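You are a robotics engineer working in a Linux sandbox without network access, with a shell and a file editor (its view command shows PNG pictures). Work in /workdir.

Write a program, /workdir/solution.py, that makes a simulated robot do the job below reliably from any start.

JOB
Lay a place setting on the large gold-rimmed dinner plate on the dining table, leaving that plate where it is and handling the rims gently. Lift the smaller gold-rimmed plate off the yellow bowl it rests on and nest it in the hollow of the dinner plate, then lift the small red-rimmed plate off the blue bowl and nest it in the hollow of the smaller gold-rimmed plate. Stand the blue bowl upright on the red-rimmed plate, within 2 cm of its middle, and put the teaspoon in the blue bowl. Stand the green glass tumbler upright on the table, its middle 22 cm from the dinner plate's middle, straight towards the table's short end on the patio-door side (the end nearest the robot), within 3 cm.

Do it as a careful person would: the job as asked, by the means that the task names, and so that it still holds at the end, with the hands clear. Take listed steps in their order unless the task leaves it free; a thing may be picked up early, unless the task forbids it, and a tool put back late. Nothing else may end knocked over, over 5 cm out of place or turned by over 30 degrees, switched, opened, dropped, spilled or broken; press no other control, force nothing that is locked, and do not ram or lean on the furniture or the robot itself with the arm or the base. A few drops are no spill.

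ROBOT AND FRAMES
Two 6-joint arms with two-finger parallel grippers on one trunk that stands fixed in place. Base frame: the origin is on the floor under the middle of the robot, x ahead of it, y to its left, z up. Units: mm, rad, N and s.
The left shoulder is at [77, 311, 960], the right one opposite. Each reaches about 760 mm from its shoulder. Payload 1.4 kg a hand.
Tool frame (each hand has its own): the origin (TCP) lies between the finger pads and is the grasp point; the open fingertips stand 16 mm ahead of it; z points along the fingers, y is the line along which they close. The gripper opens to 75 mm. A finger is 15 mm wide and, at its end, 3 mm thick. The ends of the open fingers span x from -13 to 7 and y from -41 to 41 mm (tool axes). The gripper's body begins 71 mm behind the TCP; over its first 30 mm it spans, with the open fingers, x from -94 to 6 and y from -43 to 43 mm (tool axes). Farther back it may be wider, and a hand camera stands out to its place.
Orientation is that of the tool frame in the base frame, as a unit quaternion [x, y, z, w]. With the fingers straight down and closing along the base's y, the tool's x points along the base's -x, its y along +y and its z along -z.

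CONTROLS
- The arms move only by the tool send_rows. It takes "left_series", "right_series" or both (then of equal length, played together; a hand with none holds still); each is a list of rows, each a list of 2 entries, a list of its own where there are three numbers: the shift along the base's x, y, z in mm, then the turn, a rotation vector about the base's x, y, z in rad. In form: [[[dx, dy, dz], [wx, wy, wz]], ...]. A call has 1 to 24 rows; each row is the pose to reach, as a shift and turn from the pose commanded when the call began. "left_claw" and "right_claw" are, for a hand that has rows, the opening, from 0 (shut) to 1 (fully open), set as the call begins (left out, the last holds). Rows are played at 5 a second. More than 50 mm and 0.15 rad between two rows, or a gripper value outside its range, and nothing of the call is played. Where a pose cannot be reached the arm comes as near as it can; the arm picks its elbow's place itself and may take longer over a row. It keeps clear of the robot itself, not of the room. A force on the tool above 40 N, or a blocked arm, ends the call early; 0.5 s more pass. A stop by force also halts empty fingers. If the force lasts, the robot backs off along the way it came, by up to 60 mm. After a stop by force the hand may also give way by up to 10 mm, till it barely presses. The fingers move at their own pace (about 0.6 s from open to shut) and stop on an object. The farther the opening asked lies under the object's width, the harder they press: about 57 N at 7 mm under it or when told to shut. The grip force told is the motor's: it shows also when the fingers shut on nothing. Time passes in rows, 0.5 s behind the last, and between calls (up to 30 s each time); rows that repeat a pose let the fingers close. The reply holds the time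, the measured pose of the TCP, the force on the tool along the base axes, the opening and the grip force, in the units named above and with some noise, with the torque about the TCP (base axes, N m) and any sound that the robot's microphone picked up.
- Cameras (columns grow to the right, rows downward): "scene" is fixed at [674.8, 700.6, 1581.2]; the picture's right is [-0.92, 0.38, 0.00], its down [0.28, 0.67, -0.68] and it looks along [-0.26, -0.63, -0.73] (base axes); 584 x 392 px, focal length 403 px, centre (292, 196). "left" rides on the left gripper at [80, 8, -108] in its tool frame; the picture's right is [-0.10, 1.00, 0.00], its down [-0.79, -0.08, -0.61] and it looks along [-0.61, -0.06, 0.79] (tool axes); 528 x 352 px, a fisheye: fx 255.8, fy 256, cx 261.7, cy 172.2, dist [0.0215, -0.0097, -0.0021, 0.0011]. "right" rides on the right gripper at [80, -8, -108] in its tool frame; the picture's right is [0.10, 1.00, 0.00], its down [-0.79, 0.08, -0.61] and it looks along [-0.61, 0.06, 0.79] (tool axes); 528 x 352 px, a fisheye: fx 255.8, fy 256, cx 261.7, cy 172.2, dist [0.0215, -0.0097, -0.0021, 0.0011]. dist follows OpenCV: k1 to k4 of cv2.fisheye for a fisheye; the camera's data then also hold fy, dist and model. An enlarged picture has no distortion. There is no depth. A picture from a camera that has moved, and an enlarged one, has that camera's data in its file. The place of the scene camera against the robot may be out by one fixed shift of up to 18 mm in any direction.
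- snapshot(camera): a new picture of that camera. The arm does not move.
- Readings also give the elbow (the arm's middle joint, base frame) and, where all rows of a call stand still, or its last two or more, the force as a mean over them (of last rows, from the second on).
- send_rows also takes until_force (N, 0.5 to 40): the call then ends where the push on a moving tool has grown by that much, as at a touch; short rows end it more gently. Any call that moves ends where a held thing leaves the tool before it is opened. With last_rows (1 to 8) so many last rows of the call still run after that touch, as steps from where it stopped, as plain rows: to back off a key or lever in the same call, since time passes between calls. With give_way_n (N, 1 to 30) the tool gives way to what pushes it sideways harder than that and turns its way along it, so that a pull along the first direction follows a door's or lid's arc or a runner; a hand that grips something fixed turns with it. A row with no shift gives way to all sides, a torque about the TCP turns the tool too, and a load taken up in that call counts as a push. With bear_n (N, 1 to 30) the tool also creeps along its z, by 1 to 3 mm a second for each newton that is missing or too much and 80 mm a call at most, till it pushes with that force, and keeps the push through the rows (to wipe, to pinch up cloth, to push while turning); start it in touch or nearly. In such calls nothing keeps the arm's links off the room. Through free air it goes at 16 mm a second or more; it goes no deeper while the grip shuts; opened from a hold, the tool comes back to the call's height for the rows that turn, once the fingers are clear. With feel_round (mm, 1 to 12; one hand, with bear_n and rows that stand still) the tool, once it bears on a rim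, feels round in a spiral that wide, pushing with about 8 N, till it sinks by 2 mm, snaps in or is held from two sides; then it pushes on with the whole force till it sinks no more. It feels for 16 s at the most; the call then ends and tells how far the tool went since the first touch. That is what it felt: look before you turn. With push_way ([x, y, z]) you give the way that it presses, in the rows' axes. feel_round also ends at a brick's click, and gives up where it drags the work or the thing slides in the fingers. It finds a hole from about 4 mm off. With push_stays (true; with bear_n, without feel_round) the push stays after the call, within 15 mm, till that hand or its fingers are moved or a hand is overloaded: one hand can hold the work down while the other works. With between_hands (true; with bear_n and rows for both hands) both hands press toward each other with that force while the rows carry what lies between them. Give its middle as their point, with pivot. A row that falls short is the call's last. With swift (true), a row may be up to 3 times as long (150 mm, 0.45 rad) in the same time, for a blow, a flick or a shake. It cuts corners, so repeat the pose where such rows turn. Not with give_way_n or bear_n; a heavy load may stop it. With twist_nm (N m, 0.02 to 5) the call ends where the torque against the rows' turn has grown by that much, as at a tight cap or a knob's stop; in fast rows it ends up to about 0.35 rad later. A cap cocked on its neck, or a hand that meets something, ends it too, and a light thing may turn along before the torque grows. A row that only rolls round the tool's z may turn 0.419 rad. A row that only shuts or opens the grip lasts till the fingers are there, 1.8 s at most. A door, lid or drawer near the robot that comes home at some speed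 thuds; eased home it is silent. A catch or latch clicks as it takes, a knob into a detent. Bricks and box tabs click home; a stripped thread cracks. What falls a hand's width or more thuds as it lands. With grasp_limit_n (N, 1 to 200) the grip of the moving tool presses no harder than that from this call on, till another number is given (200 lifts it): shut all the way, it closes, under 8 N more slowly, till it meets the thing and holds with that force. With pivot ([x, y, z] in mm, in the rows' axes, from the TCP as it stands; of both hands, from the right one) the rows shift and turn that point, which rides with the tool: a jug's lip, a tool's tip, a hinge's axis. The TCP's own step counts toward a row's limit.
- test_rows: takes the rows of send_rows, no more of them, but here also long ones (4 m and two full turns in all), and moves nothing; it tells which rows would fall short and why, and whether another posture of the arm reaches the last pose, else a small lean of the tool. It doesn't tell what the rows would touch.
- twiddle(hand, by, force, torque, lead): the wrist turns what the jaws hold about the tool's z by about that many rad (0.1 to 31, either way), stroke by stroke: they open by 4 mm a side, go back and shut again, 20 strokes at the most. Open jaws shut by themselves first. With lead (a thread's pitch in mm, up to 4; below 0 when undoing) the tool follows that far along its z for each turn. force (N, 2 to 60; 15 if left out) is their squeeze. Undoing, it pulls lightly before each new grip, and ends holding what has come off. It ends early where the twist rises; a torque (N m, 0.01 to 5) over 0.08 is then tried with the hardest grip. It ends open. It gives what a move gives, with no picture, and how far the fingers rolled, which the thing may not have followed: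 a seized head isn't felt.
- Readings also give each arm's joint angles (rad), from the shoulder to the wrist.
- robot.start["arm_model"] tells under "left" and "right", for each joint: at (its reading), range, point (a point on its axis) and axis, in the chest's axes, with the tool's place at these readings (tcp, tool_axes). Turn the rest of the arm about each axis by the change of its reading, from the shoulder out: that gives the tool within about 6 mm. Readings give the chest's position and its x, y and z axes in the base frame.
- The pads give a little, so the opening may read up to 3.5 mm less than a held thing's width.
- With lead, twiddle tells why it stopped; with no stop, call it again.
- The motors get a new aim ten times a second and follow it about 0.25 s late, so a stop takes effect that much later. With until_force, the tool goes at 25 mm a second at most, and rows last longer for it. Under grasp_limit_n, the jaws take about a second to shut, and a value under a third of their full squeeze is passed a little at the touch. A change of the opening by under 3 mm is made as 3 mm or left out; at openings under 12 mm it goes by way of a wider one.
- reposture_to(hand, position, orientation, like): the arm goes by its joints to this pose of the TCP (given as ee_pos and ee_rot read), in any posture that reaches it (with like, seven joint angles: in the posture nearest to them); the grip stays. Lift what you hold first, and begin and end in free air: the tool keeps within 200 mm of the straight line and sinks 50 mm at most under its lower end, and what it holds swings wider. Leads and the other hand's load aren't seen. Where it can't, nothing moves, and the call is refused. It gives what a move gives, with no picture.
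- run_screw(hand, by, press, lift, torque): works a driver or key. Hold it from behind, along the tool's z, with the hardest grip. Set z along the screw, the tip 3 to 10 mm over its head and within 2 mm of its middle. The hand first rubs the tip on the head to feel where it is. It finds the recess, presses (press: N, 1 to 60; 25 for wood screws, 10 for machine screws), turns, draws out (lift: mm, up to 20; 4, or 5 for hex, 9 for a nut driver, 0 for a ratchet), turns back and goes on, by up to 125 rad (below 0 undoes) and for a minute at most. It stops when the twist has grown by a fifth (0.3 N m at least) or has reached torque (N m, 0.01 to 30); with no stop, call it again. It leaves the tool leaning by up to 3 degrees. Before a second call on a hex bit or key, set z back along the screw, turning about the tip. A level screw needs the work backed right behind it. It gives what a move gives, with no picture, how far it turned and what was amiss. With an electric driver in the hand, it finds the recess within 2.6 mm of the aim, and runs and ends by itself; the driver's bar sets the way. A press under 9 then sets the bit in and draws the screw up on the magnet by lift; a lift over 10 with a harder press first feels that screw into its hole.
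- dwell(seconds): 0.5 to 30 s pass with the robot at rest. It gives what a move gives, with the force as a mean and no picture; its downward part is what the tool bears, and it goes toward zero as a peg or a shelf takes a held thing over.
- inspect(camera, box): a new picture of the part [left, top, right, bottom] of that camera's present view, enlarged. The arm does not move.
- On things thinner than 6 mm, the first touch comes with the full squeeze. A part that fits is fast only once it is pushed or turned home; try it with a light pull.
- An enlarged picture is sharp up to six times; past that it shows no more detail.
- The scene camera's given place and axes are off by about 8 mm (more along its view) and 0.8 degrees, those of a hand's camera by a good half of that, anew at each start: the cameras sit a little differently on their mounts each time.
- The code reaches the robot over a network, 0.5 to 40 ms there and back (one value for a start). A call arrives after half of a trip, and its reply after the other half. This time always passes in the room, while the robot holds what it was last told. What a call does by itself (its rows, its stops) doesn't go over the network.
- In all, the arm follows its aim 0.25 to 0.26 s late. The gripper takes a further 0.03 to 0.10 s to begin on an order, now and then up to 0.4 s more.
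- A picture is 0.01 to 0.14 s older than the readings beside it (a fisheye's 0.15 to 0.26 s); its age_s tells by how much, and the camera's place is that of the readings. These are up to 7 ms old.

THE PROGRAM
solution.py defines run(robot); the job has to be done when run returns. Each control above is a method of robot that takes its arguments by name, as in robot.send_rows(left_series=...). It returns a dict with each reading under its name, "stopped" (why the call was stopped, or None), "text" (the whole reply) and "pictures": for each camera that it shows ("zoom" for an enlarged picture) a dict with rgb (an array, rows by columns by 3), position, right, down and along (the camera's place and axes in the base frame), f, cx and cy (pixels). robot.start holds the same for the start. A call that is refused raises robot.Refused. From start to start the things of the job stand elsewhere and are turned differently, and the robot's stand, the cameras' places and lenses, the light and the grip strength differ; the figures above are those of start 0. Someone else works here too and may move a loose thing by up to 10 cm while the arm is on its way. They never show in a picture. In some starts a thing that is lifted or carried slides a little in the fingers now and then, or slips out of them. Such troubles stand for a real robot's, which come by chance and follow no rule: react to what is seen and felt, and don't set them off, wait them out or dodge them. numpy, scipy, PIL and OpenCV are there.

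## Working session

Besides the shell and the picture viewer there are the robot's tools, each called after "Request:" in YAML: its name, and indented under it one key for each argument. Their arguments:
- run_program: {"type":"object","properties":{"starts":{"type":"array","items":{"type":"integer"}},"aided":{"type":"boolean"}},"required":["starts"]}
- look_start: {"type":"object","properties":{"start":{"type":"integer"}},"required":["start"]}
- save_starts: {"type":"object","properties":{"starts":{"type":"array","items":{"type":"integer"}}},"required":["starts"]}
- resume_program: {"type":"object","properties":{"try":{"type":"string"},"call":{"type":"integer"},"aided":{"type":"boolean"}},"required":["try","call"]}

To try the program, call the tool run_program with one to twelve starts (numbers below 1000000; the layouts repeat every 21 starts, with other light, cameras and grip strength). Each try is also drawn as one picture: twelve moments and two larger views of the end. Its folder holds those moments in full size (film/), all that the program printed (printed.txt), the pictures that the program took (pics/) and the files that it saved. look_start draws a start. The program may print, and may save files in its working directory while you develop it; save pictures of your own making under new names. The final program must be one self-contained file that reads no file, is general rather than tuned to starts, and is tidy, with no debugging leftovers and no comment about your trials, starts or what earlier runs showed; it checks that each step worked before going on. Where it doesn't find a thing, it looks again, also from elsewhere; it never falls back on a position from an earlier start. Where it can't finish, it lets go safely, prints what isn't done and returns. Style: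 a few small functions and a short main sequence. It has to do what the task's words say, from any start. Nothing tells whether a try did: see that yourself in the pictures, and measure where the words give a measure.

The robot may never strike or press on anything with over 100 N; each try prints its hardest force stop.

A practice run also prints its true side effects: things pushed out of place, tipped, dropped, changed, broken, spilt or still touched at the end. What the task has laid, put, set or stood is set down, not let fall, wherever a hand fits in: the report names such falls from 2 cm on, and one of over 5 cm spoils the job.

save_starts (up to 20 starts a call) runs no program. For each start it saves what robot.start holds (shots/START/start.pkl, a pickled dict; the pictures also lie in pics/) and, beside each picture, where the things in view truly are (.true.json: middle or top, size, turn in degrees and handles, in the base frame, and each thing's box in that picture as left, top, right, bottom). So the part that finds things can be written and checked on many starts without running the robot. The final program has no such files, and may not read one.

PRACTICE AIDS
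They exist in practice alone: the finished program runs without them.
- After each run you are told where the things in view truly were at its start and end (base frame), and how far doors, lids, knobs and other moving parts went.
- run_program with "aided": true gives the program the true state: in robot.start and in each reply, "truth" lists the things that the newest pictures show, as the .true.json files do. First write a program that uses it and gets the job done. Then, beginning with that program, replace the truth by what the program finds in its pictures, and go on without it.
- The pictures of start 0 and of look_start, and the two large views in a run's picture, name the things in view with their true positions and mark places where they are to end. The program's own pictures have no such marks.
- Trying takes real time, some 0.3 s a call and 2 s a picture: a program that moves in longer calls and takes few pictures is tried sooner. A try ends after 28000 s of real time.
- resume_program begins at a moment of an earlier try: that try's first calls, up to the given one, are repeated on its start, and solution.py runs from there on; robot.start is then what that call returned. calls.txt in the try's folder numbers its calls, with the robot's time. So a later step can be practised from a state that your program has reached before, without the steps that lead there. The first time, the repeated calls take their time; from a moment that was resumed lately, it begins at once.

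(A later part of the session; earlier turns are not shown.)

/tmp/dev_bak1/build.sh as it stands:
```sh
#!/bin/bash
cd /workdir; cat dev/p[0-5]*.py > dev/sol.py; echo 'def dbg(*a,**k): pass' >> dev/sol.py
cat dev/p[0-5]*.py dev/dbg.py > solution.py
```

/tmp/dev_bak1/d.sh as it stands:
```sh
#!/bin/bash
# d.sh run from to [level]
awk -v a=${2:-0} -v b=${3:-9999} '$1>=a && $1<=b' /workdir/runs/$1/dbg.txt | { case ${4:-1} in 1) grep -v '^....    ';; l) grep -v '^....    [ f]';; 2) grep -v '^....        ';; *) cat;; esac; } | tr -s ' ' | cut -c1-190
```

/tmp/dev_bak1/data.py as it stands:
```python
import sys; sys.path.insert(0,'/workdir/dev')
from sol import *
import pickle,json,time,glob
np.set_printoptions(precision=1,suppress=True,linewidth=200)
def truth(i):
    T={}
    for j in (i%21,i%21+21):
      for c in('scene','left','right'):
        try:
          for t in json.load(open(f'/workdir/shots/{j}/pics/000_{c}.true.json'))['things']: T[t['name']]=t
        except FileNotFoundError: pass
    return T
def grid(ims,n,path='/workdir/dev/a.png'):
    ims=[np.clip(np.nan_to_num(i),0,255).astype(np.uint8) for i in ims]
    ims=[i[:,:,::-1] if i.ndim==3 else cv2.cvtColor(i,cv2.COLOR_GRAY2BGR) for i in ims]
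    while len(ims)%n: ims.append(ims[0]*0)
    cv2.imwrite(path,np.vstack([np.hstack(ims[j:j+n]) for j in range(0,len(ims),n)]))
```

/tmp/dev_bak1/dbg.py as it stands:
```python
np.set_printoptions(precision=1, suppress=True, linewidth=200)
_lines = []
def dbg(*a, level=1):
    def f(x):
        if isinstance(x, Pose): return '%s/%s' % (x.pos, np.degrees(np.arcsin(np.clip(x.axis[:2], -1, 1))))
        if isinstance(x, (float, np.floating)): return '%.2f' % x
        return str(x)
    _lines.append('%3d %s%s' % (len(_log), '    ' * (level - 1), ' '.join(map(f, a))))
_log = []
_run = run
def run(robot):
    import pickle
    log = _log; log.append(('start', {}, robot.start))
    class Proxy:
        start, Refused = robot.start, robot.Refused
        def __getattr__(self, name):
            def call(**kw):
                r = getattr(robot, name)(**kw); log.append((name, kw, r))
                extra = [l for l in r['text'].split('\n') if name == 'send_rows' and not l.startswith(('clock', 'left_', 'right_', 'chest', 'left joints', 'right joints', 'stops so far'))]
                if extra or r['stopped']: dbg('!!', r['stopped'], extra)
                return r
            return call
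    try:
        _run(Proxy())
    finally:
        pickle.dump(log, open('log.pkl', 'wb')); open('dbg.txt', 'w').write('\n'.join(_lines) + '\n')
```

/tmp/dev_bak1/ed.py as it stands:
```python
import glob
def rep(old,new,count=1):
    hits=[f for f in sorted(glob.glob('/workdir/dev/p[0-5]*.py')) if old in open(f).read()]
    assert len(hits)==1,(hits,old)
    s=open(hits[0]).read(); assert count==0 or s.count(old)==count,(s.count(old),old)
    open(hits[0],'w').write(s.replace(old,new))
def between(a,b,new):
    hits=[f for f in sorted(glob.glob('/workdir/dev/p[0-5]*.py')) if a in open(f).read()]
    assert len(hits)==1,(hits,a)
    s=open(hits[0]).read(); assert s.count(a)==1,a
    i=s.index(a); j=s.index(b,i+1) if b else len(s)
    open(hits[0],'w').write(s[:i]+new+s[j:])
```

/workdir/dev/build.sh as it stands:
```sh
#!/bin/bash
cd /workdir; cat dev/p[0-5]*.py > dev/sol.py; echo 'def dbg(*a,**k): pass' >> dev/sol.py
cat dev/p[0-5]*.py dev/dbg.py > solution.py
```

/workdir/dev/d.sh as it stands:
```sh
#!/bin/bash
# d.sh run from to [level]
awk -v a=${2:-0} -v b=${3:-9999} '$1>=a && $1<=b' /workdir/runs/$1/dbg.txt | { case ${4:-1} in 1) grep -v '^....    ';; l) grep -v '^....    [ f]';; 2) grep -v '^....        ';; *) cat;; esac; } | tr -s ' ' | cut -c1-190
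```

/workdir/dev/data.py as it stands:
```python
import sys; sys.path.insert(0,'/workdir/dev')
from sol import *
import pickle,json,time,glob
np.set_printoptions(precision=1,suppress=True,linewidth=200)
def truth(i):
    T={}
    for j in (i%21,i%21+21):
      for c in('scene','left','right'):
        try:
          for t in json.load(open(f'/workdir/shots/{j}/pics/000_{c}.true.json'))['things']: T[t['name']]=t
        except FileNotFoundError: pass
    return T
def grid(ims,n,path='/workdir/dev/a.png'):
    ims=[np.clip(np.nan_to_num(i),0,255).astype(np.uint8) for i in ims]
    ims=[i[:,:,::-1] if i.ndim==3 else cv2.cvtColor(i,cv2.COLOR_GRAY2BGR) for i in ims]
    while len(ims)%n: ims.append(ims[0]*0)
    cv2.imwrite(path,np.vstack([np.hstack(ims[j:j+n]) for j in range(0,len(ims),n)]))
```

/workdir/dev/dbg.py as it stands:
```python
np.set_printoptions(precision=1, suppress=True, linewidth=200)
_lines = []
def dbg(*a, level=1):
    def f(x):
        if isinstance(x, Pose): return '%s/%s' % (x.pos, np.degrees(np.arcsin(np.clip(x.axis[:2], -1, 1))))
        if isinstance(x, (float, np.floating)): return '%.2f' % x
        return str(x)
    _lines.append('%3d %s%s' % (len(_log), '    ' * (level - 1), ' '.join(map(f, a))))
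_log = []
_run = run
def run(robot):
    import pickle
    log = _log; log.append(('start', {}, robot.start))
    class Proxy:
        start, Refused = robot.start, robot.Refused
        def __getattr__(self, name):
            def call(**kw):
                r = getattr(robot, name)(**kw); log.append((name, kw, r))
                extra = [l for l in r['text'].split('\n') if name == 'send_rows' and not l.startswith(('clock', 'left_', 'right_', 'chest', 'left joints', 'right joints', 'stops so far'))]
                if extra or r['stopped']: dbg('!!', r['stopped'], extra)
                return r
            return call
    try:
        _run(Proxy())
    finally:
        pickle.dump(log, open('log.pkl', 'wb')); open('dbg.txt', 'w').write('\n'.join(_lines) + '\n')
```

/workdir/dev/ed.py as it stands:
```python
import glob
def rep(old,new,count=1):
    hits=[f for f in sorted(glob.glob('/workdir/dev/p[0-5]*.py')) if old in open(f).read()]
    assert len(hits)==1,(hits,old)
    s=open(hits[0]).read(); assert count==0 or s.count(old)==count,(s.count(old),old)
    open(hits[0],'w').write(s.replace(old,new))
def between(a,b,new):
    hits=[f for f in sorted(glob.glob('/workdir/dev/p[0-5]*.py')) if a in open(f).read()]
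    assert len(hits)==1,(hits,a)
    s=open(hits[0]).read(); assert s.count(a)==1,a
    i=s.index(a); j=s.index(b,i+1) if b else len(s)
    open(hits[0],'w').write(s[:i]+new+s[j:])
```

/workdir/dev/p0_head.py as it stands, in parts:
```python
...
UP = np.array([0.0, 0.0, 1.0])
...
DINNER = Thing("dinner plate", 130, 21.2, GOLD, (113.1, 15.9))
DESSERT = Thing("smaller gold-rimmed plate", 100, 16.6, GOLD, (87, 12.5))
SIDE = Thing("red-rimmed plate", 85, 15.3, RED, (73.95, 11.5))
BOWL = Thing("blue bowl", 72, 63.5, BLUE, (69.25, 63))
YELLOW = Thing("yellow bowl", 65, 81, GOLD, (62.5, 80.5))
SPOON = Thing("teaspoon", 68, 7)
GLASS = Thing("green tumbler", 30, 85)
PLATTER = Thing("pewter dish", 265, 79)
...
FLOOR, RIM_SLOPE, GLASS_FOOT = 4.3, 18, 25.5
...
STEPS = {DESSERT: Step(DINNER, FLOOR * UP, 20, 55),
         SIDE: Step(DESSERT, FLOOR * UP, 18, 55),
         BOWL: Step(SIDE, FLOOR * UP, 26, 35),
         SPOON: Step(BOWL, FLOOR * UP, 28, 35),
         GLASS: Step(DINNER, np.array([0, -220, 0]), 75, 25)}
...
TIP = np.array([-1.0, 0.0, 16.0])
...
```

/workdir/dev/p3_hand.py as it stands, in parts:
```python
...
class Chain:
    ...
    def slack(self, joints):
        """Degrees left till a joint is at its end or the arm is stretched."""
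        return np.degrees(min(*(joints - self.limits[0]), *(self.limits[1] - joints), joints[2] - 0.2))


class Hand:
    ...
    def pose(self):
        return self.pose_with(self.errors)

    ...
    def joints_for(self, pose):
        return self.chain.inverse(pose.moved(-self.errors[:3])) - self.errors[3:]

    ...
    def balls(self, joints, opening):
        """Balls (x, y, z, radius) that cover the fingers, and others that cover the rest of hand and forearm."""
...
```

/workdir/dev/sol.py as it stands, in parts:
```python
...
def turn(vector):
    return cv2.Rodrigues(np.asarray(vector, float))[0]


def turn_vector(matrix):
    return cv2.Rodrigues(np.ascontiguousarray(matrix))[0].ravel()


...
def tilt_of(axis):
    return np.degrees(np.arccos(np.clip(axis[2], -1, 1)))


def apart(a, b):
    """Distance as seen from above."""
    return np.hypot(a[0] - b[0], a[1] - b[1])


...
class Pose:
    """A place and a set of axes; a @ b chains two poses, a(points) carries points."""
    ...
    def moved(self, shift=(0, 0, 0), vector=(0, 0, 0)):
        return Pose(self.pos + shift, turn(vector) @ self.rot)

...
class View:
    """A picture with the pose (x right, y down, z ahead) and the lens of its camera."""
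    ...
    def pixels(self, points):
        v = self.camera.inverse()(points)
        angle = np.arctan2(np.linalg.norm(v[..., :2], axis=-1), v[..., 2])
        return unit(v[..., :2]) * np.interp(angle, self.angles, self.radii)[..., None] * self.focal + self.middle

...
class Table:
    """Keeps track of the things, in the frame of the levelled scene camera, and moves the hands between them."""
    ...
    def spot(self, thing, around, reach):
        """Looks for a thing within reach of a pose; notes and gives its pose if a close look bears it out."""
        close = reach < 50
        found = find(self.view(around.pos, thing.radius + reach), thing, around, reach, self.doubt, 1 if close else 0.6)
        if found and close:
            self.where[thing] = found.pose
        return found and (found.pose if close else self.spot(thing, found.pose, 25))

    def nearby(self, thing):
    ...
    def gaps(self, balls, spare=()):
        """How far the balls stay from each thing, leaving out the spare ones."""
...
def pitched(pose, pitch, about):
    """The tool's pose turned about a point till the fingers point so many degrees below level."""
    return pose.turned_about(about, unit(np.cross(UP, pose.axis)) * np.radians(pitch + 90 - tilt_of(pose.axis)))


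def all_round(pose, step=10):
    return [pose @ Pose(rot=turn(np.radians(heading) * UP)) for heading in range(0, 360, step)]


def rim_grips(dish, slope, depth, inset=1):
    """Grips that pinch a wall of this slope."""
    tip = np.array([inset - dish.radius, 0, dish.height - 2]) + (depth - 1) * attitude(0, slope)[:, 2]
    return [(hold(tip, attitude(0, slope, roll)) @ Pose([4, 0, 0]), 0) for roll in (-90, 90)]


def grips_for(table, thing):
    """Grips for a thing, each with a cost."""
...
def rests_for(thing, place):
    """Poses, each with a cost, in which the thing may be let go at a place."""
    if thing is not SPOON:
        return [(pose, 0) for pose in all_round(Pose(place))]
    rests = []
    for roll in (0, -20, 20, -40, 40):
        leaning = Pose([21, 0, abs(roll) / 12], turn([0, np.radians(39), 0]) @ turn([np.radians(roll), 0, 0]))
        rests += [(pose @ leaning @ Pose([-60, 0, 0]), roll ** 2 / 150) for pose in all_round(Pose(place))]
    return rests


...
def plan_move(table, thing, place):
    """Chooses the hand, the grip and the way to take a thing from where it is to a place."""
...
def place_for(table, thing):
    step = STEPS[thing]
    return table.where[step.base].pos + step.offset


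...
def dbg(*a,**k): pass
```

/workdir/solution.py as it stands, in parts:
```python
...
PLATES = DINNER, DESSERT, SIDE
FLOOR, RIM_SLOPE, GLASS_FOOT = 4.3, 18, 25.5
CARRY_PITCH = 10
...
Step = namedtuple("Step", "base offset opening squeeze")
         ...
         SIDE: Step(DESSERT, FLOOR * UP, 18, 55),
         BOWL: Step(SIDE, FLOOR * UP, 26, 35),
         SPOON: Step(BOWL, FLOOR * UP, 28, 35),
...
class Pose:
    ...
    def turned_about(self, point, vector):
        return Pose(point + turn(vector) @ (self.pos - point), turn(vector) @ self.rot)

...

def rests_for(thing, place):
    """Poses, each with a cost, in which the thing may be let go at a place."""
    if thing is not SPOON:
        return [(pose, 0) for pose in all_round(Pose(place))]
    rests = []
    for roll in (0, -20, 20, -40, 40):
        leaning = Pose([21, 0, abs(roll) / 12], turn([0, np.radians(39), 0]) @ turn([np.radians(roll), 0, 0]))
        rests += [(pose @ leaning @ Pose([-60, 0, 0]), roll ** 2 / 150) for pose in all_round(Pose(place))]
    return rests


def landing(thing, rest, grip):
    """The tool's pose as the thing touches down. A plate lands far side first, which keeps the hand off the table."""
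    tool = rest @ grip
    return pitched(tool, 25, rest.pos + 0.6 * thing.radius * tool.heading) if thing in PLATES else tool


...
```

```bash
cd /workdir && for s in 018_start84 018_start88 014_start0 016_start79; do bash dev/d.sh $s 0 400 1 | grep "PLAN teas\|shut spoon\|low spoon\|touch spoon" | tail -4 | cut -c1-130; done;  for r in runs/01[468]_*; do grep -h "PLAN teas" $r/dbg.txt | tail -1 | awk -v r=${r:5:3}${r:14} '{printf "%s %s %s%s%s%s; ", r,$5,$6,$7,$8,$9}'; done; python3 - <<'E'
import pickle,cv2,numpy as np,re,sys
sys.path.insert(0,'dev')
from data import *
ims=[]
for run in ('018_start84','018_start88','014_start20'):
    log=pickle.load(open(f'runs/{run}/log.pkl','rb'))
    i=[int(l[:4]) for l in open(f'runs/{run}/dbg.txt') if 'touch spoon' in l][-1]-1
    pic=log[i][2]['pictures']['scene']; c=[t for t in log[i][2]['truth'] if 'blue' in t['name']][0]['centre']
    u=View(pic).pixels(np.array(c)+[0,0,30]); ims.append(cv2.resize(cv2.getRectSubPix(pic['rgb'],(130,130),tuple(u)),None,fx=3.5,fy=3.5,interpolation=cv2.INTER_CUBIC))
grid(ims,3)
E
```

```text
195 PLAN teaspoon left 56.31 [(-20, 70), (-67, 51)] 896.01
218 shut spoon [357 113 773 0 -20] tip [373.2 141.2 773.8] pitch 69.32 w 7.50 F [-0.4 0.7 3.5]
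228 low spoon [590 5 849 54 39] tip [602.7 47.4 843.9] pitch 50.66 w 7.50 F [ 0. -0.4 1.5]
234 touch spoon [597 13 836 55 39] tip [607.5 51.7 829.3] pitch 50.15 w 7.50 F [-1.8 1. 6.4]
180 PLAN teaspoon left 120.46 [(-57, 70), (-13, 51)] 936.52
197 shut spoon [355 119 773 1 -57] tip [356.2 132.4 771. ] pitch 69.59 w 7.90 F [-1.8 0.2 2.6]
205 low spoon [ 535 -57 852 54 -119] tip [526.1 -42.9 844.4] pitch 50.71 w 7.90 F [-0.7 -0.2 0.9]
211 touch spoon [ 538 -61 836 55 -118] tip [529.1 -46.8 827.8] pitch 49.46 w 7.90 F [ 0.1 -0.6 6.7]
204 PLAN teaspoon left 55.88 [(-8, 70), (-67, 51)] 895.99
221 shut spoon [348 119 774 2 -8] tip [359.4 116.4 770.6] pitch 69.58 w 8.10 F [ 2.7 -0.1 3.2]
229 low spoon [595 5 851 54 40] tip [603. 9.4 842.4] pitch 51.02 w 7.80 F [ 0.3 -0.6 1.4]
233 touch spoon [598 4 846 54 40] tip [606. 8.4 837.4] pitch 50.34 w 7.80 F [1. 0. 1.6]
186 PLAN teaspoon left 15.06 [(-85, 80), (10, 61)] 913.56
205 shut spoon [311 228 773 2 -84] tip [304.1 221.9 771.8] pitch 79.19 w 7.60 F [-1.2 1.1 3.3]
215 low spoon [ 545 20 851 41 -170] tip [526.6 30. 839.1] pitch 60.86 w 7.60 F [ 0.2 0.1 -1.9]
221 touch spoon [ 547 18 841 41 -169] tip [528.9 28. 827.5] pitch 60.21 w 7.60 F [-0.7 0.7 1.9]
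0140 55.88 [(-8,70),(-67,51)]; 01420 93.81 [(64,70),(-47,51)]; 0144 41.51 [(110,80),(70,41)]; 01443 54.28 [(51,60),(-43,71)]; 01445 21.08 [(-78,90),(-100,51)]; 01448 15.50 [(67,90),(-10,51)]; 01449 35.12 [(24,80),(-30,41)]; 01451 15.57 [(-74,90),(-60,51)]; 01452 25.84 [(118,80),(70,61)]; 01454 12.95 [(-6,90),(10,51)]; 01665 29.13 [(-81,80),(-50,41)]; 01668 14.97 [(-81,90),(-70,51)]; 01671 34.35 [(57,80),(0,41)]; 01674 13.59 [(83,90),(10,51)]; 01676 31.63 [(-71,60),(3,71)]; 01677 23.88 [(-177,80),(10,61)]; 01678 36.93 [(35,70),(-100,71)]; 01679 15.06 [(-85,80),(10,61)]; 01680 56.26 [(-2,70),(-72,64)]; 01681 15.24 [(101,90),(20,51)]; 01682 10.82 [(28,90),(30,51)]; 0169 18.00 [(-61,90),(-50,51)]; 01880 56.35 [(-2,70),(-72,64)]; 01884 56.31 [(-20,70),(-67,51)]; 01885 53.02 [(50,60),(-43,71)]; 01886 28.31 [(-80,80),(-60,41)]; 01887 20.30 [(-78,90),(-100,51)]; 01888 120.46 [(-57,70),(-13,51)]; 01889 21.16 [(-86,90),(40,51)]; 01891 38.30 [(24,80),(-30,41)]; 01893 99.55 [(-59,90),(-50,51)]; 01894 20.05 [(118,80),(60,61)]; 
```

View /workdir/dev/a.png

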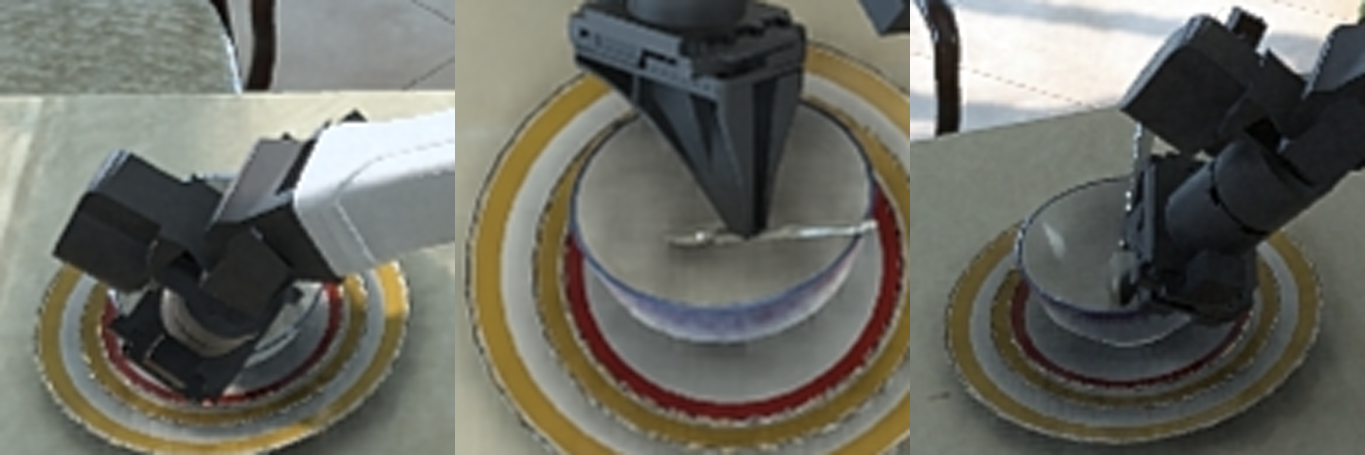

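```bash
cd /workdir/dev && python3 - <<'E'
from ed import *
between('                outside = np.hypot(np.maximum(out, 0)','        return gaps','''                if thing is BOWL and SPOON in spare:
                    out = np.abs(out - 17) - 20  # hollow, with its wall thickened outwards
                outside = np.hypot(np.maximum(out, 0), np.maximum(over, 0)) + np.minimum(np.maximum(out, over), 0)
                gaps.append(np.min(outside - balls[:, 3]))
''')
between('FINGER_CUTS = ','TIP = np','''# Cuts through a finger, from its tip back: z, thickness and least x.
FINGER_CUTS = (13, 3.5, -8), (1, 6, -17), (-11, 8, -25), (-23, 12, -37), (-35, 17, -48), (-47, 21, -68), (-58, 25, -88)
''')
E
bash build.sh; cat > s6.py <<'E'
from data import *
class R: start=pickle.load(open('/workdir/shots/0/start.pkl','rb'))
t=Table(R); h=t.hands[0]; t.where={BOWL:Pose([560,50,783])}
def gap(tool,op):
    j=h.joints_for(tool); f,b=h.balls(j,op); return min(t.gaps(f,[SPOON])),min(t.gaps(b,[SPOON]))
rests=rests_for(SPOON,t.where[BOWL].pos+FLOOR*UP)
for gi,(g,c) in enumerate(grips_for(t,SPOON)):
    print([0,180][gi//8],50+10*(gi%8),end=': ')
    for k in (0,1,3):
        r=rests[36*k+5][0]; print('roll',[0,20,0,40][k],'pitch %3d'%(tilt_of((r@g).axis)-90),np.int64([gap(r@g,8)[0],gap((r@g).moved(18*UP),8)[0],gap(r@g,28)[0],gap(r@g,8)[1]]),end='  ')
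    print()
E
python3 s6.py; cd ..; for r in runs/01[468]_*; do grep -B1 "RESULT \(red\|blue\)" $r/dbg.txt | grep "find" ; done | tr -d '[]' | tr '/' ' ' | awk '$(NF-1)!="None"{z=$(NF-3)-($3=="smaller"?774.3:778); if (z<30) printf "%.2f:%.1f\n",$NF,z}' | sort -n | tr '\n' ' '
```

```text
0 50: roll 0 pitch  88 [ 6  7  0 47]  roll 20 pitch  74 [23 37 16 43]  roll 40 pitch  59 [ 5 21 -2 20]  
0 60: roll 0 pitch  81 [-1 -2 -8 31]  roll 20 pitch  71 [12 27  7 26]  roll 40 pitch  56 [-3 12 -8  7]  
0 70: roll 0 pitch  71 [-10 -13 -19  11]  roll 20 pitch  64 [-1 16 -4  8]  roll 40 pitch  50 [-16   0 -21   0]  
0 80: roll 0 pitch  61 [-22 -22 -20  -8]  roll 20 pitch  55 [-15  -1 -19  -2]  roll 40 pitch  44 [-19 -12 -22 -12]  
0 90: roll 0 pitch  51 [-21 -19 -21 -24]  roll 20 pitch  46 [-16 -16 -20  -9]  roll 40 pitch  36 [-16 -16 -19 -17]  
0 100: roll 0 pitch  41 [-21 -21 -21 -26]  roll 20 pitch  37 [-21 -21 -21 -17]  roll 40 pitch  28 [-14 -14 -17 -25]  
0 110: roll 0 pitch  31 [-22 -19 -19 -29]  roll 20 pitch  28 [-21 -21 -21 -26]  roll 40 pitch  20 [-20 -20 -19 -27]  
0 120: roll 0 pitch  21 [ -9 -10 -19 -26]  roll 20 pitch  18 [-21 -20 -12 -25]  roll 40 pitch  11 [-17 -17 -15 -29]  
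180 50: roll 0 pitch  10 [ -6   0 -12 -10]  roll 20 pitch   8 [-22 -13 -16 -11]  roll 40 pitch   2 [ -9  -8 -14 -26]  
180 60: roll 0 pitch  20 [-15  -5 -19 -14]  roll 20 pitch  18 [-18  -7 -19  -7]  roll 40 pitch  11 [ -6  -6 -11 -23]  
180 70: roll 0 pitch  31 [-20 -15 -21   1]  roll 20 pitch  28 [ -7   6 -10  -4]  roll 40 pitch  20 [ -6  -1 -11 -21]  
180 80: roll 0 pitch  41 [-22 -22 -15   1]  roll 20 pitch  37 [ 7 22  1  9]  roll 40 pitch  28 [ -5   7 -11 -10]  
180 90: roll 0 pitch  50 [-16 -17 -22  -2]  roll 20 pitch  46 [16 31 10 11]  roll 40 pitch  36 [-1 14 -6  0]  
180 100: roll 0 pitch  60 [ -5  -6 -11  13]  roll 20 pitch  55 [25 38 17 24]  roll 40 pitch  44 [ 6 21  0 10]  
180 110: roll 0 pitch  71 [ 3  4 -4 37]  roll 20 pitch  64 [27 38 20 37]  roll 40 pitch  50 [12 26  3 17]  
180 120: roll 0 pitch  80 [ 7 12  2 47]  roll 20 pitch  71 [21 34 14 42]  roll 40 pitch  56 [14 28  5 23]  
0.34:1.7 0.39:1.9 0.42:1.6 0.47:0.7 0.47:1.6 0.47:2.1 0.47:2.7 0.47:3.6 0.48:0.9 0.48:2.4 0.48:9.0 0.49:4.3 0.52:4.0 0.53:0.6 0.53:8.4 0.53:8.8 0.53:8.9 0.53:9.0 0.55:0.0 0.55:0.5 0.55:8.2 0.56:0.1 0.56:1.4 0.56:2.8 0.57:-0.6 0.57:0.2 0.57:0.3 0.57:1.5 0.57:2.4 0.57:5.2 0.57:9.4 0.58:-0.1 0.58:-0.1 0.58:0.0 0.58:0.3 0.58:3.0 0.58:9.2 0.59:-0.3 0.59:-0.3 0.59:-0.5 0.59:0.1 0.59:2.4 0.59:3.1 0.59:3.9 0.59:4.4 0.59:4.8 0.59:9.0 0.59:9.2 0.59:9.3 0.60:-0.4 0.60:-0.4 0.60:-0.5 0.61:-0.3 0.61:-0.4 0.61:-0.6 0.61:0.1 0.62:-0.3 0.62:-0.3 0.62:-0.3 0.62:-0.4 0.62:-0.4 0.62:-0.4 0.62:-0.5 0.62:-0.5 0.62:-0.5 0.62:-0.5 0.62:-2.8 0.62:0.0 0.62:1.2 0.62:2.0 0.62:2.3 0.63:-0.4 0.63:-0.5 0.63:-0.5 0.63:-0.7 0.64:-0.2 0.64:4.7 0.65:2.4 0.65:2.9 0.66:0.0 0.67:2.1 0.78:5.0 1.00:0.3 
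```

```bash
cd /workdir/dev && sed -i 's/    j=h.joints_for(tool); f,b/    h.chain.forward=lambda j:(tool,np.zeros((1,3))); j=np.zeros(6); f,b/' s6.py && python3 s6.py | sed -n '1,4p;11,16p'; cat t12.py
```

```text
0 50: roll 0 pitch  88 [35 47 32 57]  roll 20 pitch  74 [23 37 16 43]  roll 40 pitch  59 [ 5 21 -2 20]  
0 60: roll 0 pitch  81 [21 37 21 41]  roll 20 pitch  71 [12 27  7 26]  roll 40 pitch  56 [-3 12 -8  7]  
0 70: roll 0 pitch  71 [ 6 24  6 21]  roll 20 pitch  64 [-1 16 -4  8]  roll 40 pitch  50 [-16   0 -21   0]  
0 80: roll 0 pitch  61 [-9  8 -9  0]  roll 20 pitch  55 [-15  -1 -19  -2]  roll 40 pitch  44 [-19 -12 -22 -12]  
180 70: roll 0 pitch  31 [ 8 22  4  7]  roll 20 pitch  28 [ 0 12 -5 -2]  roll 40 pitch  20 [ -6  -1 -11 -21]  
180 80: roll 0 pitch  41 [19 34 16 11]  roll 20 pitch  37 [ 7 22  1  9]  roll 40 pitch  28 [ -5   7 -11 -10]  
180 90: roll 0 pitch  50 [31 43 27 11]  roll 20 pitch  46 [16 31 10 11]  roll 40 pitch  36 [-1 14 -6  0]  
180 100: roll 0 pitch  60 [42 45 35 26]  roll 20 pitch  55 [25 38 17 24]  roll 40 pitch  44 [ 6 21  0 10]  
180 110: roll 0 pitch  71 [34 42 31 46]  roll 20 pitch  64 [27 38 20 37]  roll 40 pitch  50 [12 26  3 17]  
180 120: roll 0 pitch  80 [27 38 23 61]  roll 20 pitch  71 [21 34 14 42]  roll 40 pitch  56 [14 28  5 23]  
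from data import *
class Fake:
    def __init__(s,i): s.start=pickle.load(open(f'shots/{i}/start.pkl','rb'))
N={DINNER:'gold rimmed dinner plate',DESSERT:'gold rimmed dessert plate',SIDE:'holiday side plate',BOWL:'blue cereal bowl',YELLOW:'yellow latte bowl',SPOON:'teaspoon',GLASS:'green juice tumbler'}
def one(i):
    t0=time.time()
    tb=Table(Fake(i)); T=truth(i)
    for th,n in N.items(): tb.where[th]=Pose([*T[n]['centre'][:2],T[n]['foot_top_z'][0]],turn(np.radians(T[n]['yaw'])*UP))
    tb.where[PLATTER]=find_platter([View(tb.robot.start['pictures'][c]) for c in('scene','left')])
    o='%12s'%(tb.where[PLATTER].pos-tb.where[YELLOW].pos-[-10,430,0])[:2]
    for th in list(STEPS)[:int(sys.argv[1]) if sys.argv[1:] else 5]:
        place=place_for(tb,th)
        try: p=plan_move(tb,th,place)
        except Setback: p=Plan(BARRED)
        hd=lambda q:'%4.0f/%2.0f'%(np.degrees(np.arctan2(q.axis[1],q.axis[0])),tilt_of(q.axis)-90)
        o+=' |%3.0f '%p.cost+(p.hand.side[0]+hd(p.start@p.grip)+hd(p.rest@p.grip)+'%4.0f'%(p.height-770)+(''.join('%4.0f'%np.degrees(p.hand.joints_for(aloft(th,q,p.grip,p.height))[4]) for q in (p.start,p.rest)) if th in PLATES else '') if p.hand else ' '*19)
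        tb.where[th]=Pose(place)
    return '%2d'%i+o+' %.0fs'%(time.time()-t0)
if __name__=='__main__':
    import multiprocessing as mp
    with mp.Pool() as P: print('\n'.join(P.map(one,range(21))))
```

```bash
cd /workdir/dev && python3 - <<'E'
from ed import *
between('    for roll in (0, -20, 20, -40, 40):','    return rests','''    for roll, raised in ((0, 0), (-20, 4), (20, 4), (-40, 8), (40, 8), (-40, 18), (40, 18)):
        leaning = Pose([18, 0.4 * roll, raised], turn([0, np.radians(39), 0]) @ turn([np.radians(roll), 0, 0]))
        rests += [(pose @ leaning @ Pose([-60, 0, 0]), raised ** 2 / 5) for pose in all_round(Pose(place))]
''')
rep('''        if found and close:
            self.where[thing] = found.pose
        return found and (found.pose if close else self.spot(thing, found.pose, 25))
''','''        if not (found and close):
            return found and self.spot(thing, found.pose, 25)
        half_hidden = found.seen < 0.8 and around is self.where.get(thing)
        if not half_hidden or np.linalg.norm(found.pose.pos - around.pos) > 16:
            self.where[thing] = found.pose
        return self.where[thing]
''')
E
bash build.sh; python3 s6.py | sed -n '2,3p;12,13p'; cat > t30.py <<'E'
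from data import *
class Fake:
    start=pickle.load(open(f'/workdir/shots/0/start.pkl','rb'))
def layout(i):
    g=np.random.default_rng(i); X=g.choice([480,530,530,580]); Y=g.choice([220,270,320]); u=g.uniform
    while 1:
        W={YELLOW:[X,Y,770],DESSERT:[X,Y,851],BOWL:[X,Y-530,770],SIDE:[X,Y-530,826],PLATTER:[X-10,Y+430,770],DINNER:[min(X+u(-40,85),620),Y-u(220,305),770],
           GLASS:[X-u(135,250),Y-u(270,530),770],SPOON:[X-u(150,235),Y-u(-20,225),770]}
        if min(apart(W[GLASS],W[DINNER])-180,apart(W[SPOON],W[DINNER])-195,apart(W[SPOON],W[GLASS])-120,apart(W[GLASS],W[BOWL])-138)>0: break
    return {t:Pose(p,turn(u(-3.14,3.14)*UP*(t is SPOON))) for t,p in W.items()}
def one(i):
    tb=Table(Fake); tb.where=layout(i); o=[]
    for k,th in enumerate(STEPS):
        place=place_for(tb,th)
        if str(k) in sys.argv[1]:
            try: p=plan_move(tb,th,place); o.append((int(p.cost),int(p.rest([60,0,0])[2]-place[2])) if th is SPOON else int(p.cost))
            except Setback: o.append('NONE')
        tb.where[th]=Pose(place)
    return f'{i}:'+','.join(map(str,o)).replace(' ','')
if __name__=='__main__':
    import multiprocessing as mp
    with mp.Pool() as P: print(*P.map(one,eval(sys.argv[2])))
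E
time OMP_NUM_THREADS=1 python3 t30.py 3 'range(100)'
```

```text
0 60: roll 0 pitch  81 [21 39 21 41]  roll 20 pitch  71 [15 33 12 28]  roll 40 pitch  56 [ 1 19 -3  7]  
0 70: roll 0 pitch  71 [ 6 24  6 21]  roll 20 pitch  64 [ 0 18 -2 10]  roll 40 pitch  50 [-13   4 -14 -10]  
180 80: roll 0 pitch  41 [21 35 17 10]  roll 20 pitch  37 [14 28  8  8]  roll 40 pitch  28 [10 17  4 -5]  
180 90: roll 0 pitch  50 [33 44 28  9]  roll 20 pitch  46 [24 38 17  8]  roll 40 pitch  36 [14 25  6  3]  
0:(39,4) 1:(75,8) 2:(88,8) 3:(57,0) 4:(49,0) 5:(50,0) 6:(48,0) 7:(113,8) 8:(49,0) 9:(55,0) 10:(47,8) 11:(55,0) 12:(80,8) 13:(49,0) 14:(89,0) 15:(49,0) 16:(47,0) 17:(36,4) 18:(49,0) 19:(52,0) 20:(52,0) 21:(41,4) 22:(28,4) 23:(22,0) 24:(45,4) 25:(83,8) 26:(22,4) 27:(21,4) 28:(49,0) 29:(73,8) 30:NONE 31:(37,4) 32:(58,8) 33:(52,0) 34:(27,4) 35:(49,0) 36:(44,8) 37:(49,0) 38:(85,4) 39:(50,8) 40:(44,4) 41:(54,4) 42:NONE 43:(165,0) 44:(22,4) 45:(49,0) 46:(47,4) 47:(64,4) 48:(18,0) 49:(49,0) 50:(49,0) 51:(20,4) 52:(49,0) 53:(91,8) 54:(50,0) 55:(50,0) 56:(48,0) 57:(97,0) 58:(45,8) 59:(58,0) 60:(75,8) 61:(75,8) 62:(52,0) 63:(76,8) 64:(48,4) 65:(72,4) 66:(29,4) 67:(53,0) 68:(46,8) 69:(36,0) 70:(23,4) 71:(57,0) 72:(75,8) 73:(49,0) 74:(24,4) 75:(56,0) 76:(75,8) 77:(47,0) 78:(49,0) 79:(21,4) 80:(56,0) 81:(36,4) 82:(39,4) 83:(49,0) 84:(75,8) 85:(48,0) 86:(50,0) 87:(49,0) 88:(49,0) 89:(49,0) 90:(35,4) 91:NONE 92:(53,0) 93:(31,4) 94:(35,4) 95:(76,8) 96:(49,0) 97:(36,0) 98:(57,4) 99:(45,8)
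real	1m24.179s
user	2m26.851s
sys	0m0.139s
```

```bash
cd /workdir/dev && python3 - <<'E'
from ed import *
between('    for roll, raised in (','    return rests','''    for roll, extra in itertools.product((0, -20, 20, -40, 40), (0, 10, 20)):
        head = [21 - extra, 0.3 * roll, abs(roll) / 8 + extra]
        leaning = Pose(head, turn([0, np.radians(39), 0]) @ turn([np.radians(roll), 0, 0])) @ Pose([-60, 0, 0])
        rests += [(pose @ leaning, head[2] ** 2 / 3) for pose in all_round(Pose(place))]
''')
E
bash build.sh; time OMP_NUM_THREADS=1 python3 t30.py 3 'range(100)'; python3 - <<'E'
import sys; sys.argv=['','3']
from t30 import *
for i in (30,42,91,43):
    W=layout(i); print(i,[(t.name[:5],W[t].pos[:2].astype(int)) for t in (SPOON,GLASS,DINNER,YELLOW)],int(np.degrees(turn_vector(W[SPOON].rot)[2])))
E
```

```text
0:(40,2) 1:(83,5) 2:(91,5) 3:(57,0) 4:(43,0) 5:(44,0) 6:(42,0) 7:(109,5) 8:(48,0) 9:(54,0) 10:(47,0) 11:(49,0) 12:(86,5) 13:(48,0) 14:(89,0) 15:(49,0) 16:(41,0) 17:(37,2) 18:(48,0) 19:(47,0) 20:(51,0) 21:(41,0) 22:(24,2) 23:(22,0) 24:(47,2) 25:(91,5) 26:(24,2) 27:(21,2) 28:(34,2) 29:(73,5) 30:NONE 31:(39,2) 32:(64,5) 33:(51,0) 34:(28,2) 35:(45,0) 36:(53,5) 37:(43,0) 38:(87,2) 39:(46,0) 40:(40,0) 41:(56,2) 42:NONE 43:(125,12) 44:(24,2) 45:(48,0) 46:(48,2) 47:(67,2) 48:(17,0) 49:(48,0) 50:(49,0) 51:(24,2) 52:(48,0) 53:(95,0) 54:(50,0) 55:(46,0) 56:(42,0) 57:(95,0) 58:(54,5) 59:(57,0) 60:(83,5) 61:(80,0) 62:(49,0) 63:(83,5) 64:(52,2) 65:(76,2) 66:(28,2) 67:(47,0) 68:(55,5) 69:(37,0) 70:(25,2) 71:(55,0) 72:(77,2) 73:(48,0) 74:(23,0) 75:(55,0) 76:(83,5) 77:(41,0) 78:(48,0) 79:(21,0) 80:(55,0) 81:(38,2) 82:(40,2) 83:(48,0) 84:(83,5) 85:(42,0) 86:(49,0) 87:(46,0) 88:(48,0) 89:(48,0) 90:(36,2) 91:NONE 92:(47,0) 93:(32,2) 94:(33,2) 95:(83,5) 96:(48,0) 97:(35,0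) 98:(57,2) 99:(53,5)
30 [('teasp', array([256, 160])), ('green', array([ 276, -253])), ('dinne', array([493,  -7])), ('yello', array([480, 220]))] -7
42 [('teasp', array([247, 153])), ('green', array([264,  25])), ('dinne', array([494,  27])), ('yello', array([480, 320]))] -20
91 [('teasp', array([303, 170])), ('green', array([ 361, -267])), ('dinne', array([603, -69])), ('yello', array([530, 220]))] 17
43 [('teasp', array([304, 221])), ('green', array([ 343, -248])), ('dinne', array([522,  14])), ('yello', array([530, 270]))] -5
real	2m1.909s
user	3m19.519s
sys	0m0.246s
```

```bash
cd /workdir/dev && python3 - <<'E'
from ed import *
between('    for roll, extra in itertools','    return rests','''    for roll, (slope, out, up) in itertools.product((0, -20, 20, -40, 40), ((39, 21, 0), (30, 25, 12), (20, 32, 26))):
        head = Pose([out, 0.3 * roll, max(up, abs(roll) / 8)], turn([0, np.radians(slope), 0]) @ turn([np.radians(roll), 0, 0]))
        rests += [(pose @ head @ Pose([-60, 0, 0]), head.pos[2] ** 2 / 4) for pose in all_round(Pose(place))]
''')
E
bash build.sh; time OMP_NUM_THREADS=1 python3 t30.py 3 'range(200)' | tr ' ' '\n' | grep -v ",[025])" | tr '\n' ' '; time OMP_NUM_THREADS=1 python3 t30.py 0124 'range(100)' | tr ' ' '\n' | grep "NONE\|[:,][0-9][0-9][0-9]" | tr '\n' ' '
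```

```text
7:(101,12) 14:(78,12) 30:(252,26) 38:(75,12) 42:(240,26) 43:(87,12) 57:(76,12) 60:(81,12) 91:(213,12) 110:(86,12) 155:(139,12) 160:(78,12) 178:(92,12) 193:(81,12) 198:(91,12) 10:7,7,NONE,5 15:19,10,NONE,5 50:7,7,NONE,5 55:20,11,NONE,5 66:12,7,NONE,5 96:18,9,NONE,5 98:48,9,NONE,5 
real	3m21.144s
user	5m58.670s
sys	0m0.199s

real	1m30.725s
user	2m57.930s
sys	0m0.071s
```

```bash
cd /workdir/dev && python3 - <<'E'
import sys; sys.argv=['','3']
from t30 import *
for i in (10,15,50,55,66,96,98):
    W=layout(i); print(i,[(t.name[:5],W[t].pos[:2].astype(int).tolist()) for t in (BOWL,GLASS,DINNER)])
print([ (np.int64(truth(i)['gold rimmed dinner plate']['centre'][:2]).tolist()) for i in range(21)])
print([ int(apart(truth(i)['gold rimmed dinner plate']['centre'],[57,-311])) for i in range(21)])
tb=Table(Fake); h=tb.hands[1]
for slope in (72,62,52,45):
  for lift in (0,50):
    g=rim_grips(BOWL,72,20,4)[0][0]
    print(slope,lift,max(r for r in range(500,950,5) if h.chain.slack(h.joints_for(pitched(Pose([57+r,-311,783+lift])@g,slope,(Pose([57+r,-311,783+lift])@g)(TIP))))>1),end='; ')
E
```

```text
10 [('blue ', [580, -210]), ('green', [334, -164]), ('dinne', [620, 63])]
15 [('blue ', [580, -210]), ('green', [439, -98]), ('dinne', [620, 70])]
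50 [('blue ', [580, -210]), ('green', [333, -11]), ('dinne', [620, 53])]
55 [('blue ', [580, -210]), ('green', [418, -78]), ('dinne', [620, 81])]
66 [('blue ', [580, -210]), ('green', [373, -72]), ('dinne', [620, 93])]
96 [('blue ', [580, -210]), ('green', [388, -88]), ('dinne', [620, 53])]
98 [('blue ', [530, -210]), ('green', [361, 27]), ('dinne', [596, 93])]
[[614, 19], [562, 48], [582, -58], [443, 7], [523, -80], [495, 97], [449, -75], [613, -15], [544, -14], [602, 65], [520, -9], [465, -24], [457, -8], [525, 56], [551, 23], [444, 98], [520, 19], [528, 20], [522, 11], [534, 56], [604, -78]]
[647, 619, 582, 500, 520, 598, 457, 629, 570, 662, 552, 498, 501, 594, 596, 563, 568, 575, 565, 601, 594]
72 0 660; 72 50 650; 62 0 705; 62 50 695; 52 0 750; 52 50 740; 45 0 775; 45 50 765; 
```

```bash
cd /workdir/dev && python3 - <<'E'
from ed import *
between('def rests_for','def landing','''def rests_for(thing, place):
    """Poses, each with a cost, in which the thing may be let go at a place."""
    stances = [(Pose(), 0)]
    if thing is BOWL:  # at arm's length it touches down on the near edge of its foot
        stances = [(Pose().turned_about([-BOWL_FOOT, 0, 0], np.radians([0, -lean, 0])), lean ** 2 / 3) for lean in (0, 8, 16)]
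    if thing is SPOON:  # head first, the handle over the rim
        heads = [Pose([out, 0.3 * roll, max(up, abs(roll) / 8)], Rotation.from_euler("xy", [roll, slope], True).as_matrix())
                 for roll in (0, -20, 20, -40, 40) for slope, out, up in ((39, 21, 0), (30, 25, 12), (20, 32, 26))]
        stances = [(head @ Pose([-60, 0, 0]), head.pos[2] ** 2 / 4) for head in heads]
    return [(pose @ stance, cost) for stance, cost in stances for pose in all_round(Pose(place))]


''')
rep('FLOOR, RIM_SLOPE, GLASS_FOOT = 4.3, 18, 25.5','FLOOR, RIM_SLOPE, BOWL_FOOT, GLASS_FOOT = 4.3, 18, 36, 25.5')
rep('Step(SIDE, FLOOR * UP, 26, 35)','Step(SIDE, FLOOR * UP, 36, 35)')
E
bash build.sh; OMP_NUM_THREADS=1 python3 t30.py 23 '(10,15,50,55,66,96,98,30,42,91)'; cd ..; cat >> solution.py <<'E'
_rf = rests_for
_r2 = run
_mode = []
def rests_for(thing, place):
    r = _rf(thing, place)
    if thing is BOWL: r = r[72:] if _mode[0] else r[36:72]
    if thing is SPOON: r = [x for i, x in enumerate(r) if i // 36 % 3 == 1 + _mode[0]]
    return r
def run(robot):
    _mode.append(int(abs(robot.start['pictures']['scene']['position'][0]) * 10) % 2)
    print('mode', _mode)
    _r2(robot)
E
```

```text
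10:26,(47,0) 15:26,(49,0) 50:26,(49,0) 55:26,(46,0) 66:26,(28,2) 96:26,(48,0) 98:26,(57,2) 30:5,(252,26) 42:5,(240,26) 91:5,(213,12)
```

Request:
run_program:
  starts: [84,88,90,92,93,104]
  aided: true

```text
start 84: the program ran to its end; ended at 394 s after 281 calls; force stops 0; side effects: none; picture: runs/019_start84/film.png
truly, at the start (base frame, mm): gold rimmed dessert plate middle [530.0, 320.0, 859.0], turned -180.0 degrees; gold rimmed dinner plate middle [614.0, 19.0, 781.0], turned 180.0 degrees; holiday side plate middle [530.0, -209.0, 834.0], turned -180.0 degrees; blue cereal bowl middle [530.0, -210.0, 802.0], turned -180.0 degrees; green juice tumbler middle [311.0, -146.0, 813.0], turned 94.0 degrees; teaspoon middle [357.0, 115.0, 773.0], turned -21.0 degrees; yellow latte bowl middle [530.0, 320.0, 810.0], turned -180.0 degrees; pewter centerpiece dish middle [520.0, 750.0, 810.0], turned -180.0 degrees
truly, at the end (base frame, mm): gold rimmed dessert plate middle [612.0, 21.0, 782.0], turned 148.0 degrees; gold rimmed dinner plate middle [613.0, 19.0, 781.0], turned 180.0 degrees; holiday side plate middle [612.0, 21.0, 785.0], turned -149.0 degrees; blue cereal bowl middle [601.0, 19.0, 813.0], turned -156.0 degrees; green juice tumbler middle [610.0, -198.0, 813.0], turned 95.0 degrees; teaspoon middle [574.0, 4.0, 823.0], turned 13.0 degrees
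mode [1]
The place is laid.

start 88: the program ran to its end; ended at 314 s after 249 calls; force stops 0; side effects: none; picture: runs/019_start88/film.png
truly, at the start (base frame, mm): gold rimmed dessert plate middle [530.0, 220.0, 859.0], turned -180.0 degrees; gold rimmed dinner plate middle [523.0, -80.0, 781.0], turned 180.0 degrees; holiday side plate middle [530.0, -309.0, 834.0], turned -180.0 degrees; blue cereal bowl middle [530.0, -310.0, 802.0], turned -180.0 degrees; green juice tumbler middle [306.0, -137.0, 813.0], turned -107.0 degrees; teaspoon middle [303.0, 49.0, 773.0], turned -68.0 degrees; yellow latte bowl middle [530.0, 220.0, 810.0], turned -180.0 degrees; pewter centerpiece dish middle [520.0, 650.0, 810.0], turned -180.0 degrees; red ceramic tree middle [830.0, 250.0, 880.0], turned -180.0 degrees
truly, at the end (base frame, mm): gold rimmed dessert plate middle [525.0, -74.0, 782.0], turned 134.0 degrees; gold rimmed dinner plate middle [524.0, -79.0, 781.0], turned -179.0 degrees; holiday side plate middle [524.0, -73.0, 785.0], turned -155.0 degrees; blue cereal bowl middle [518.0, -71.0, 813.0], turned 177.0 degrees; green juice tumbler middle [526.0, -295.0, 813.0], turned -107.0 degrees; teaspoon middle [506.0, -54.0, 820.0], turned -52.0 degrees; yellow latte bowl middle [530.0, 220.0, 810.0], turned -179.0 degrees
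mode [1]
The place is laid.

start 90: the program ran to its end; ended at 278 s after 243 calls; force stops 0; side effects: none; picture: runs/019_start90/film.png
truly, at the start (base frame, mm): gold rimmed dessert plate middle [480.0, 220.0, 859.0], turned -180.0 degrees; gold rimmed dinner plate middle [449.0, -75.0, 781.0], turned 180.0 degrees; holiday side plate middle [480.0, -309.0, 834.0], turned -180.0 degrees; blue cereal bowl middle [480.0, -310.0, 802.0], turned -180.0 degrees; green juice tumbler middle [341.0, -295.0, 813.0], turned 16.0 degrees; teaspoon middle [282.0, 172.0, 773.0], turned -114.0 degrees; yellow latte bowl middle [480.0, 220.0, 810.0], turned -180.0 degrees; pewter centerpiece dish middle [470.0, 650.0, 810.0], turned -180.0 degrees
truly, at the end (base frame, mm): gold rimmed dessert plate middle [448.0, -75.0, 782.0], turned 149.0 degrees; gold rimmed dinner plate middle [449.0, -75.0, 781.0], turned -180.0 degrees; holiday side plate middle [447.0, -73.0, 785.0], turned -151.0 degrees; blue cereal bowl middle [444.0, -75.0, 813.0], turned -176.0 degrees; green juice tumbler middle [449.0, -293.0, 813.0], turned 18.0 degrees; teaspoon middle [464.0, -80.0, 821.0], turned 172.0 degrees; yellow latte bowl middle [480.0, 220.0, 810.0], turned 179.0 degrees; pewter centerpiece dish middle [470.0, 650.0, 810.0], turned -180.0 degrees
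mode [0]
The place is laid.

start 92: the program ran to its end; ended at 364 s after 281 calls; force stops 0; side effects: none; picture: runs/019_start92/film.png
truly, at the start (base frame, mm): gold rimmed dessert plate middle [530.0, 270.0, 859.0], turned -180.0 degrees; gold rimmed dinner plate middle [544.0, -14.0, 781.0], turned 180.0 degrees; holiday side plate middle [530.0, -259.0, 834.0], turned -180.0 degrees; blue cereal bowl middle [530.0, -260.0, 802.0], turned -180.0 degrees; green juice tumbler middle [349.0, -168.0, 813.0], turned 118.0 degrees; teaspoon middle [379.0, 226.0, 773.0], turned -123.0 degrees; yellow latte bowl middle [530.0, 270.0, 810.0], turned -180.0 degrees; pewter centerpiece dish middle [520.0, 700.0, 810.0], turned -180.0 degrees; red ceramic tree middle [830.0, 300.0, 880.0], turned -180.0 degrees
truly, at the end (base frame, mm): gold rimmed dessert plate middle [544.0, -13.0, 782.0], turned 149.0 degrees; gold rimmed dinner plate middle [544.0, -14.0, 781.0], turned -180.0 degrees; holiday side plate middle [540.0, -11.0, 785.0], turned -145.0 degrees; blue cereal bowl middle [522.0, -11.0, 813.0], turned -176.0 degrees; green juice tumbler middle [547.0, -232.0, 813.0], turned 119.0 degrees; teaspoon middle [547.0, -9.0, 821.0], turned -171.0 degrees; yellow latte bowl middle [530.0, 270.0, 810.0], turned 180.0 degrees
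mode [0]
The place is laid.

start 93: the program ran to its end; ended at 329 s after 281 calls; force stops 0; side effects: none; picture: runs/019_start93/film.png
truly, at the start (base frame, mm): gold rimmed dessert plate middle [530.0, 320.0, 859.0], turned -180.0 degrees; gold rimmed dinner plate middle [602.0, 65.0, 781.0], turned 180.0 degrees; holiday side plate middle [530.0, -209.0, 834.0], turned -180.0 degrees; blue cereal bowl middle [530.0, -210.0, 802.0], turned -180.0 degrees; green juice tumbler middle [291.0, -156.0, 813.0], turned 178.0 degrees; teaspoon middle [301.0, 320.0, 773.0], turned 120.0 degrees; pewter centerpiece dish middle [520.0, 750.0, 810.0], turned -180.0 degrees; yellow latte bowl middle [530.0, 320.0, 810.0], turned -180.0 degrees
truly, at the end (base frame, mm): gold rimmed dessert plate middle [600.0, 66.0, 782.0], turned 162.0 degrees; gold rimmed dinner plate middle [602.0, 65.0, 781.0], turned 180.0 degrees; holiday side plate middle [603.0, 65.0, 785.0], turned 171.0 degrees; blue cereal bowl middle [593.0, 63.0, 813.0], turned -174.0 degrees; green juice tumbler middle [604.0, -157.0, 813.0], turned 178.0 degrees; teaspoon middle [610.0, 49.0, 821.0], turned 117.0 degrees; yellow latte bowl middle [530.0, 320.0, 810.0], turned 180.0 degrees
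mode [1]
Setback with the teaspoon: stopped in row 8 (left hand): the held thing left the tool; the commanded pose is now the measured one
The place is laid.

start 104: the program ran to its end; ended at 314 s after 260 calls; force stops 0; side effects: none; picture: runs/019_start104/film.png
truly, at the start (base frame, mm): gold rimmed dessert plate middle [580.0, 220.0, 859.0], turned -180.0 degrees; gold rimmed dinner plate middle [604.0, -78.0, 781.0], turned 180.0 degrees; holiday side plate middle [580.0, -309.0, 834.0], turned -180.0 degrees; blue cereal bowl middle [580.0, -310.0, 802.0], turned -180.0 degrees; green juice tumbler middle [331.0, -292.0, 813.0], turned 136.0 degrees; teaspoon middle [425.0, 205.0, 773.0], turned 64.0 degrees; yellow latte bowl middle [580.0, 220.0, 810.0], turned -180.0 degrees; pewter centerpiece dish middle [570.0, 650.0, 810.0], turned -180.0 degrees
truly, at the end (base frame, mm): gold rimmed dessert plate middle [601.0, -78.0, 782.0], turned 158.0 degrees; gold rimmed dinner plate middle [604.0, -78.0, 781.0], turned 180.0 degrees; holiday side plate middle [604.0, -80.0, 785.0], turned 153.0 degrees; blue cereal bowl middle [599.0, -80.0, 813.0], turned -177.0 degrees; green juice tumbler middle [601.0, -300.0, 813.0], turned 135.0 degrees; teaspoon middle [579.0, -69.0, 821.0], turned -8.0 degrees; yellow latte bowl middle [580.0, 220.0, 810.0], turned -180.0 degrees
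mode [1]
The place is laid.
```

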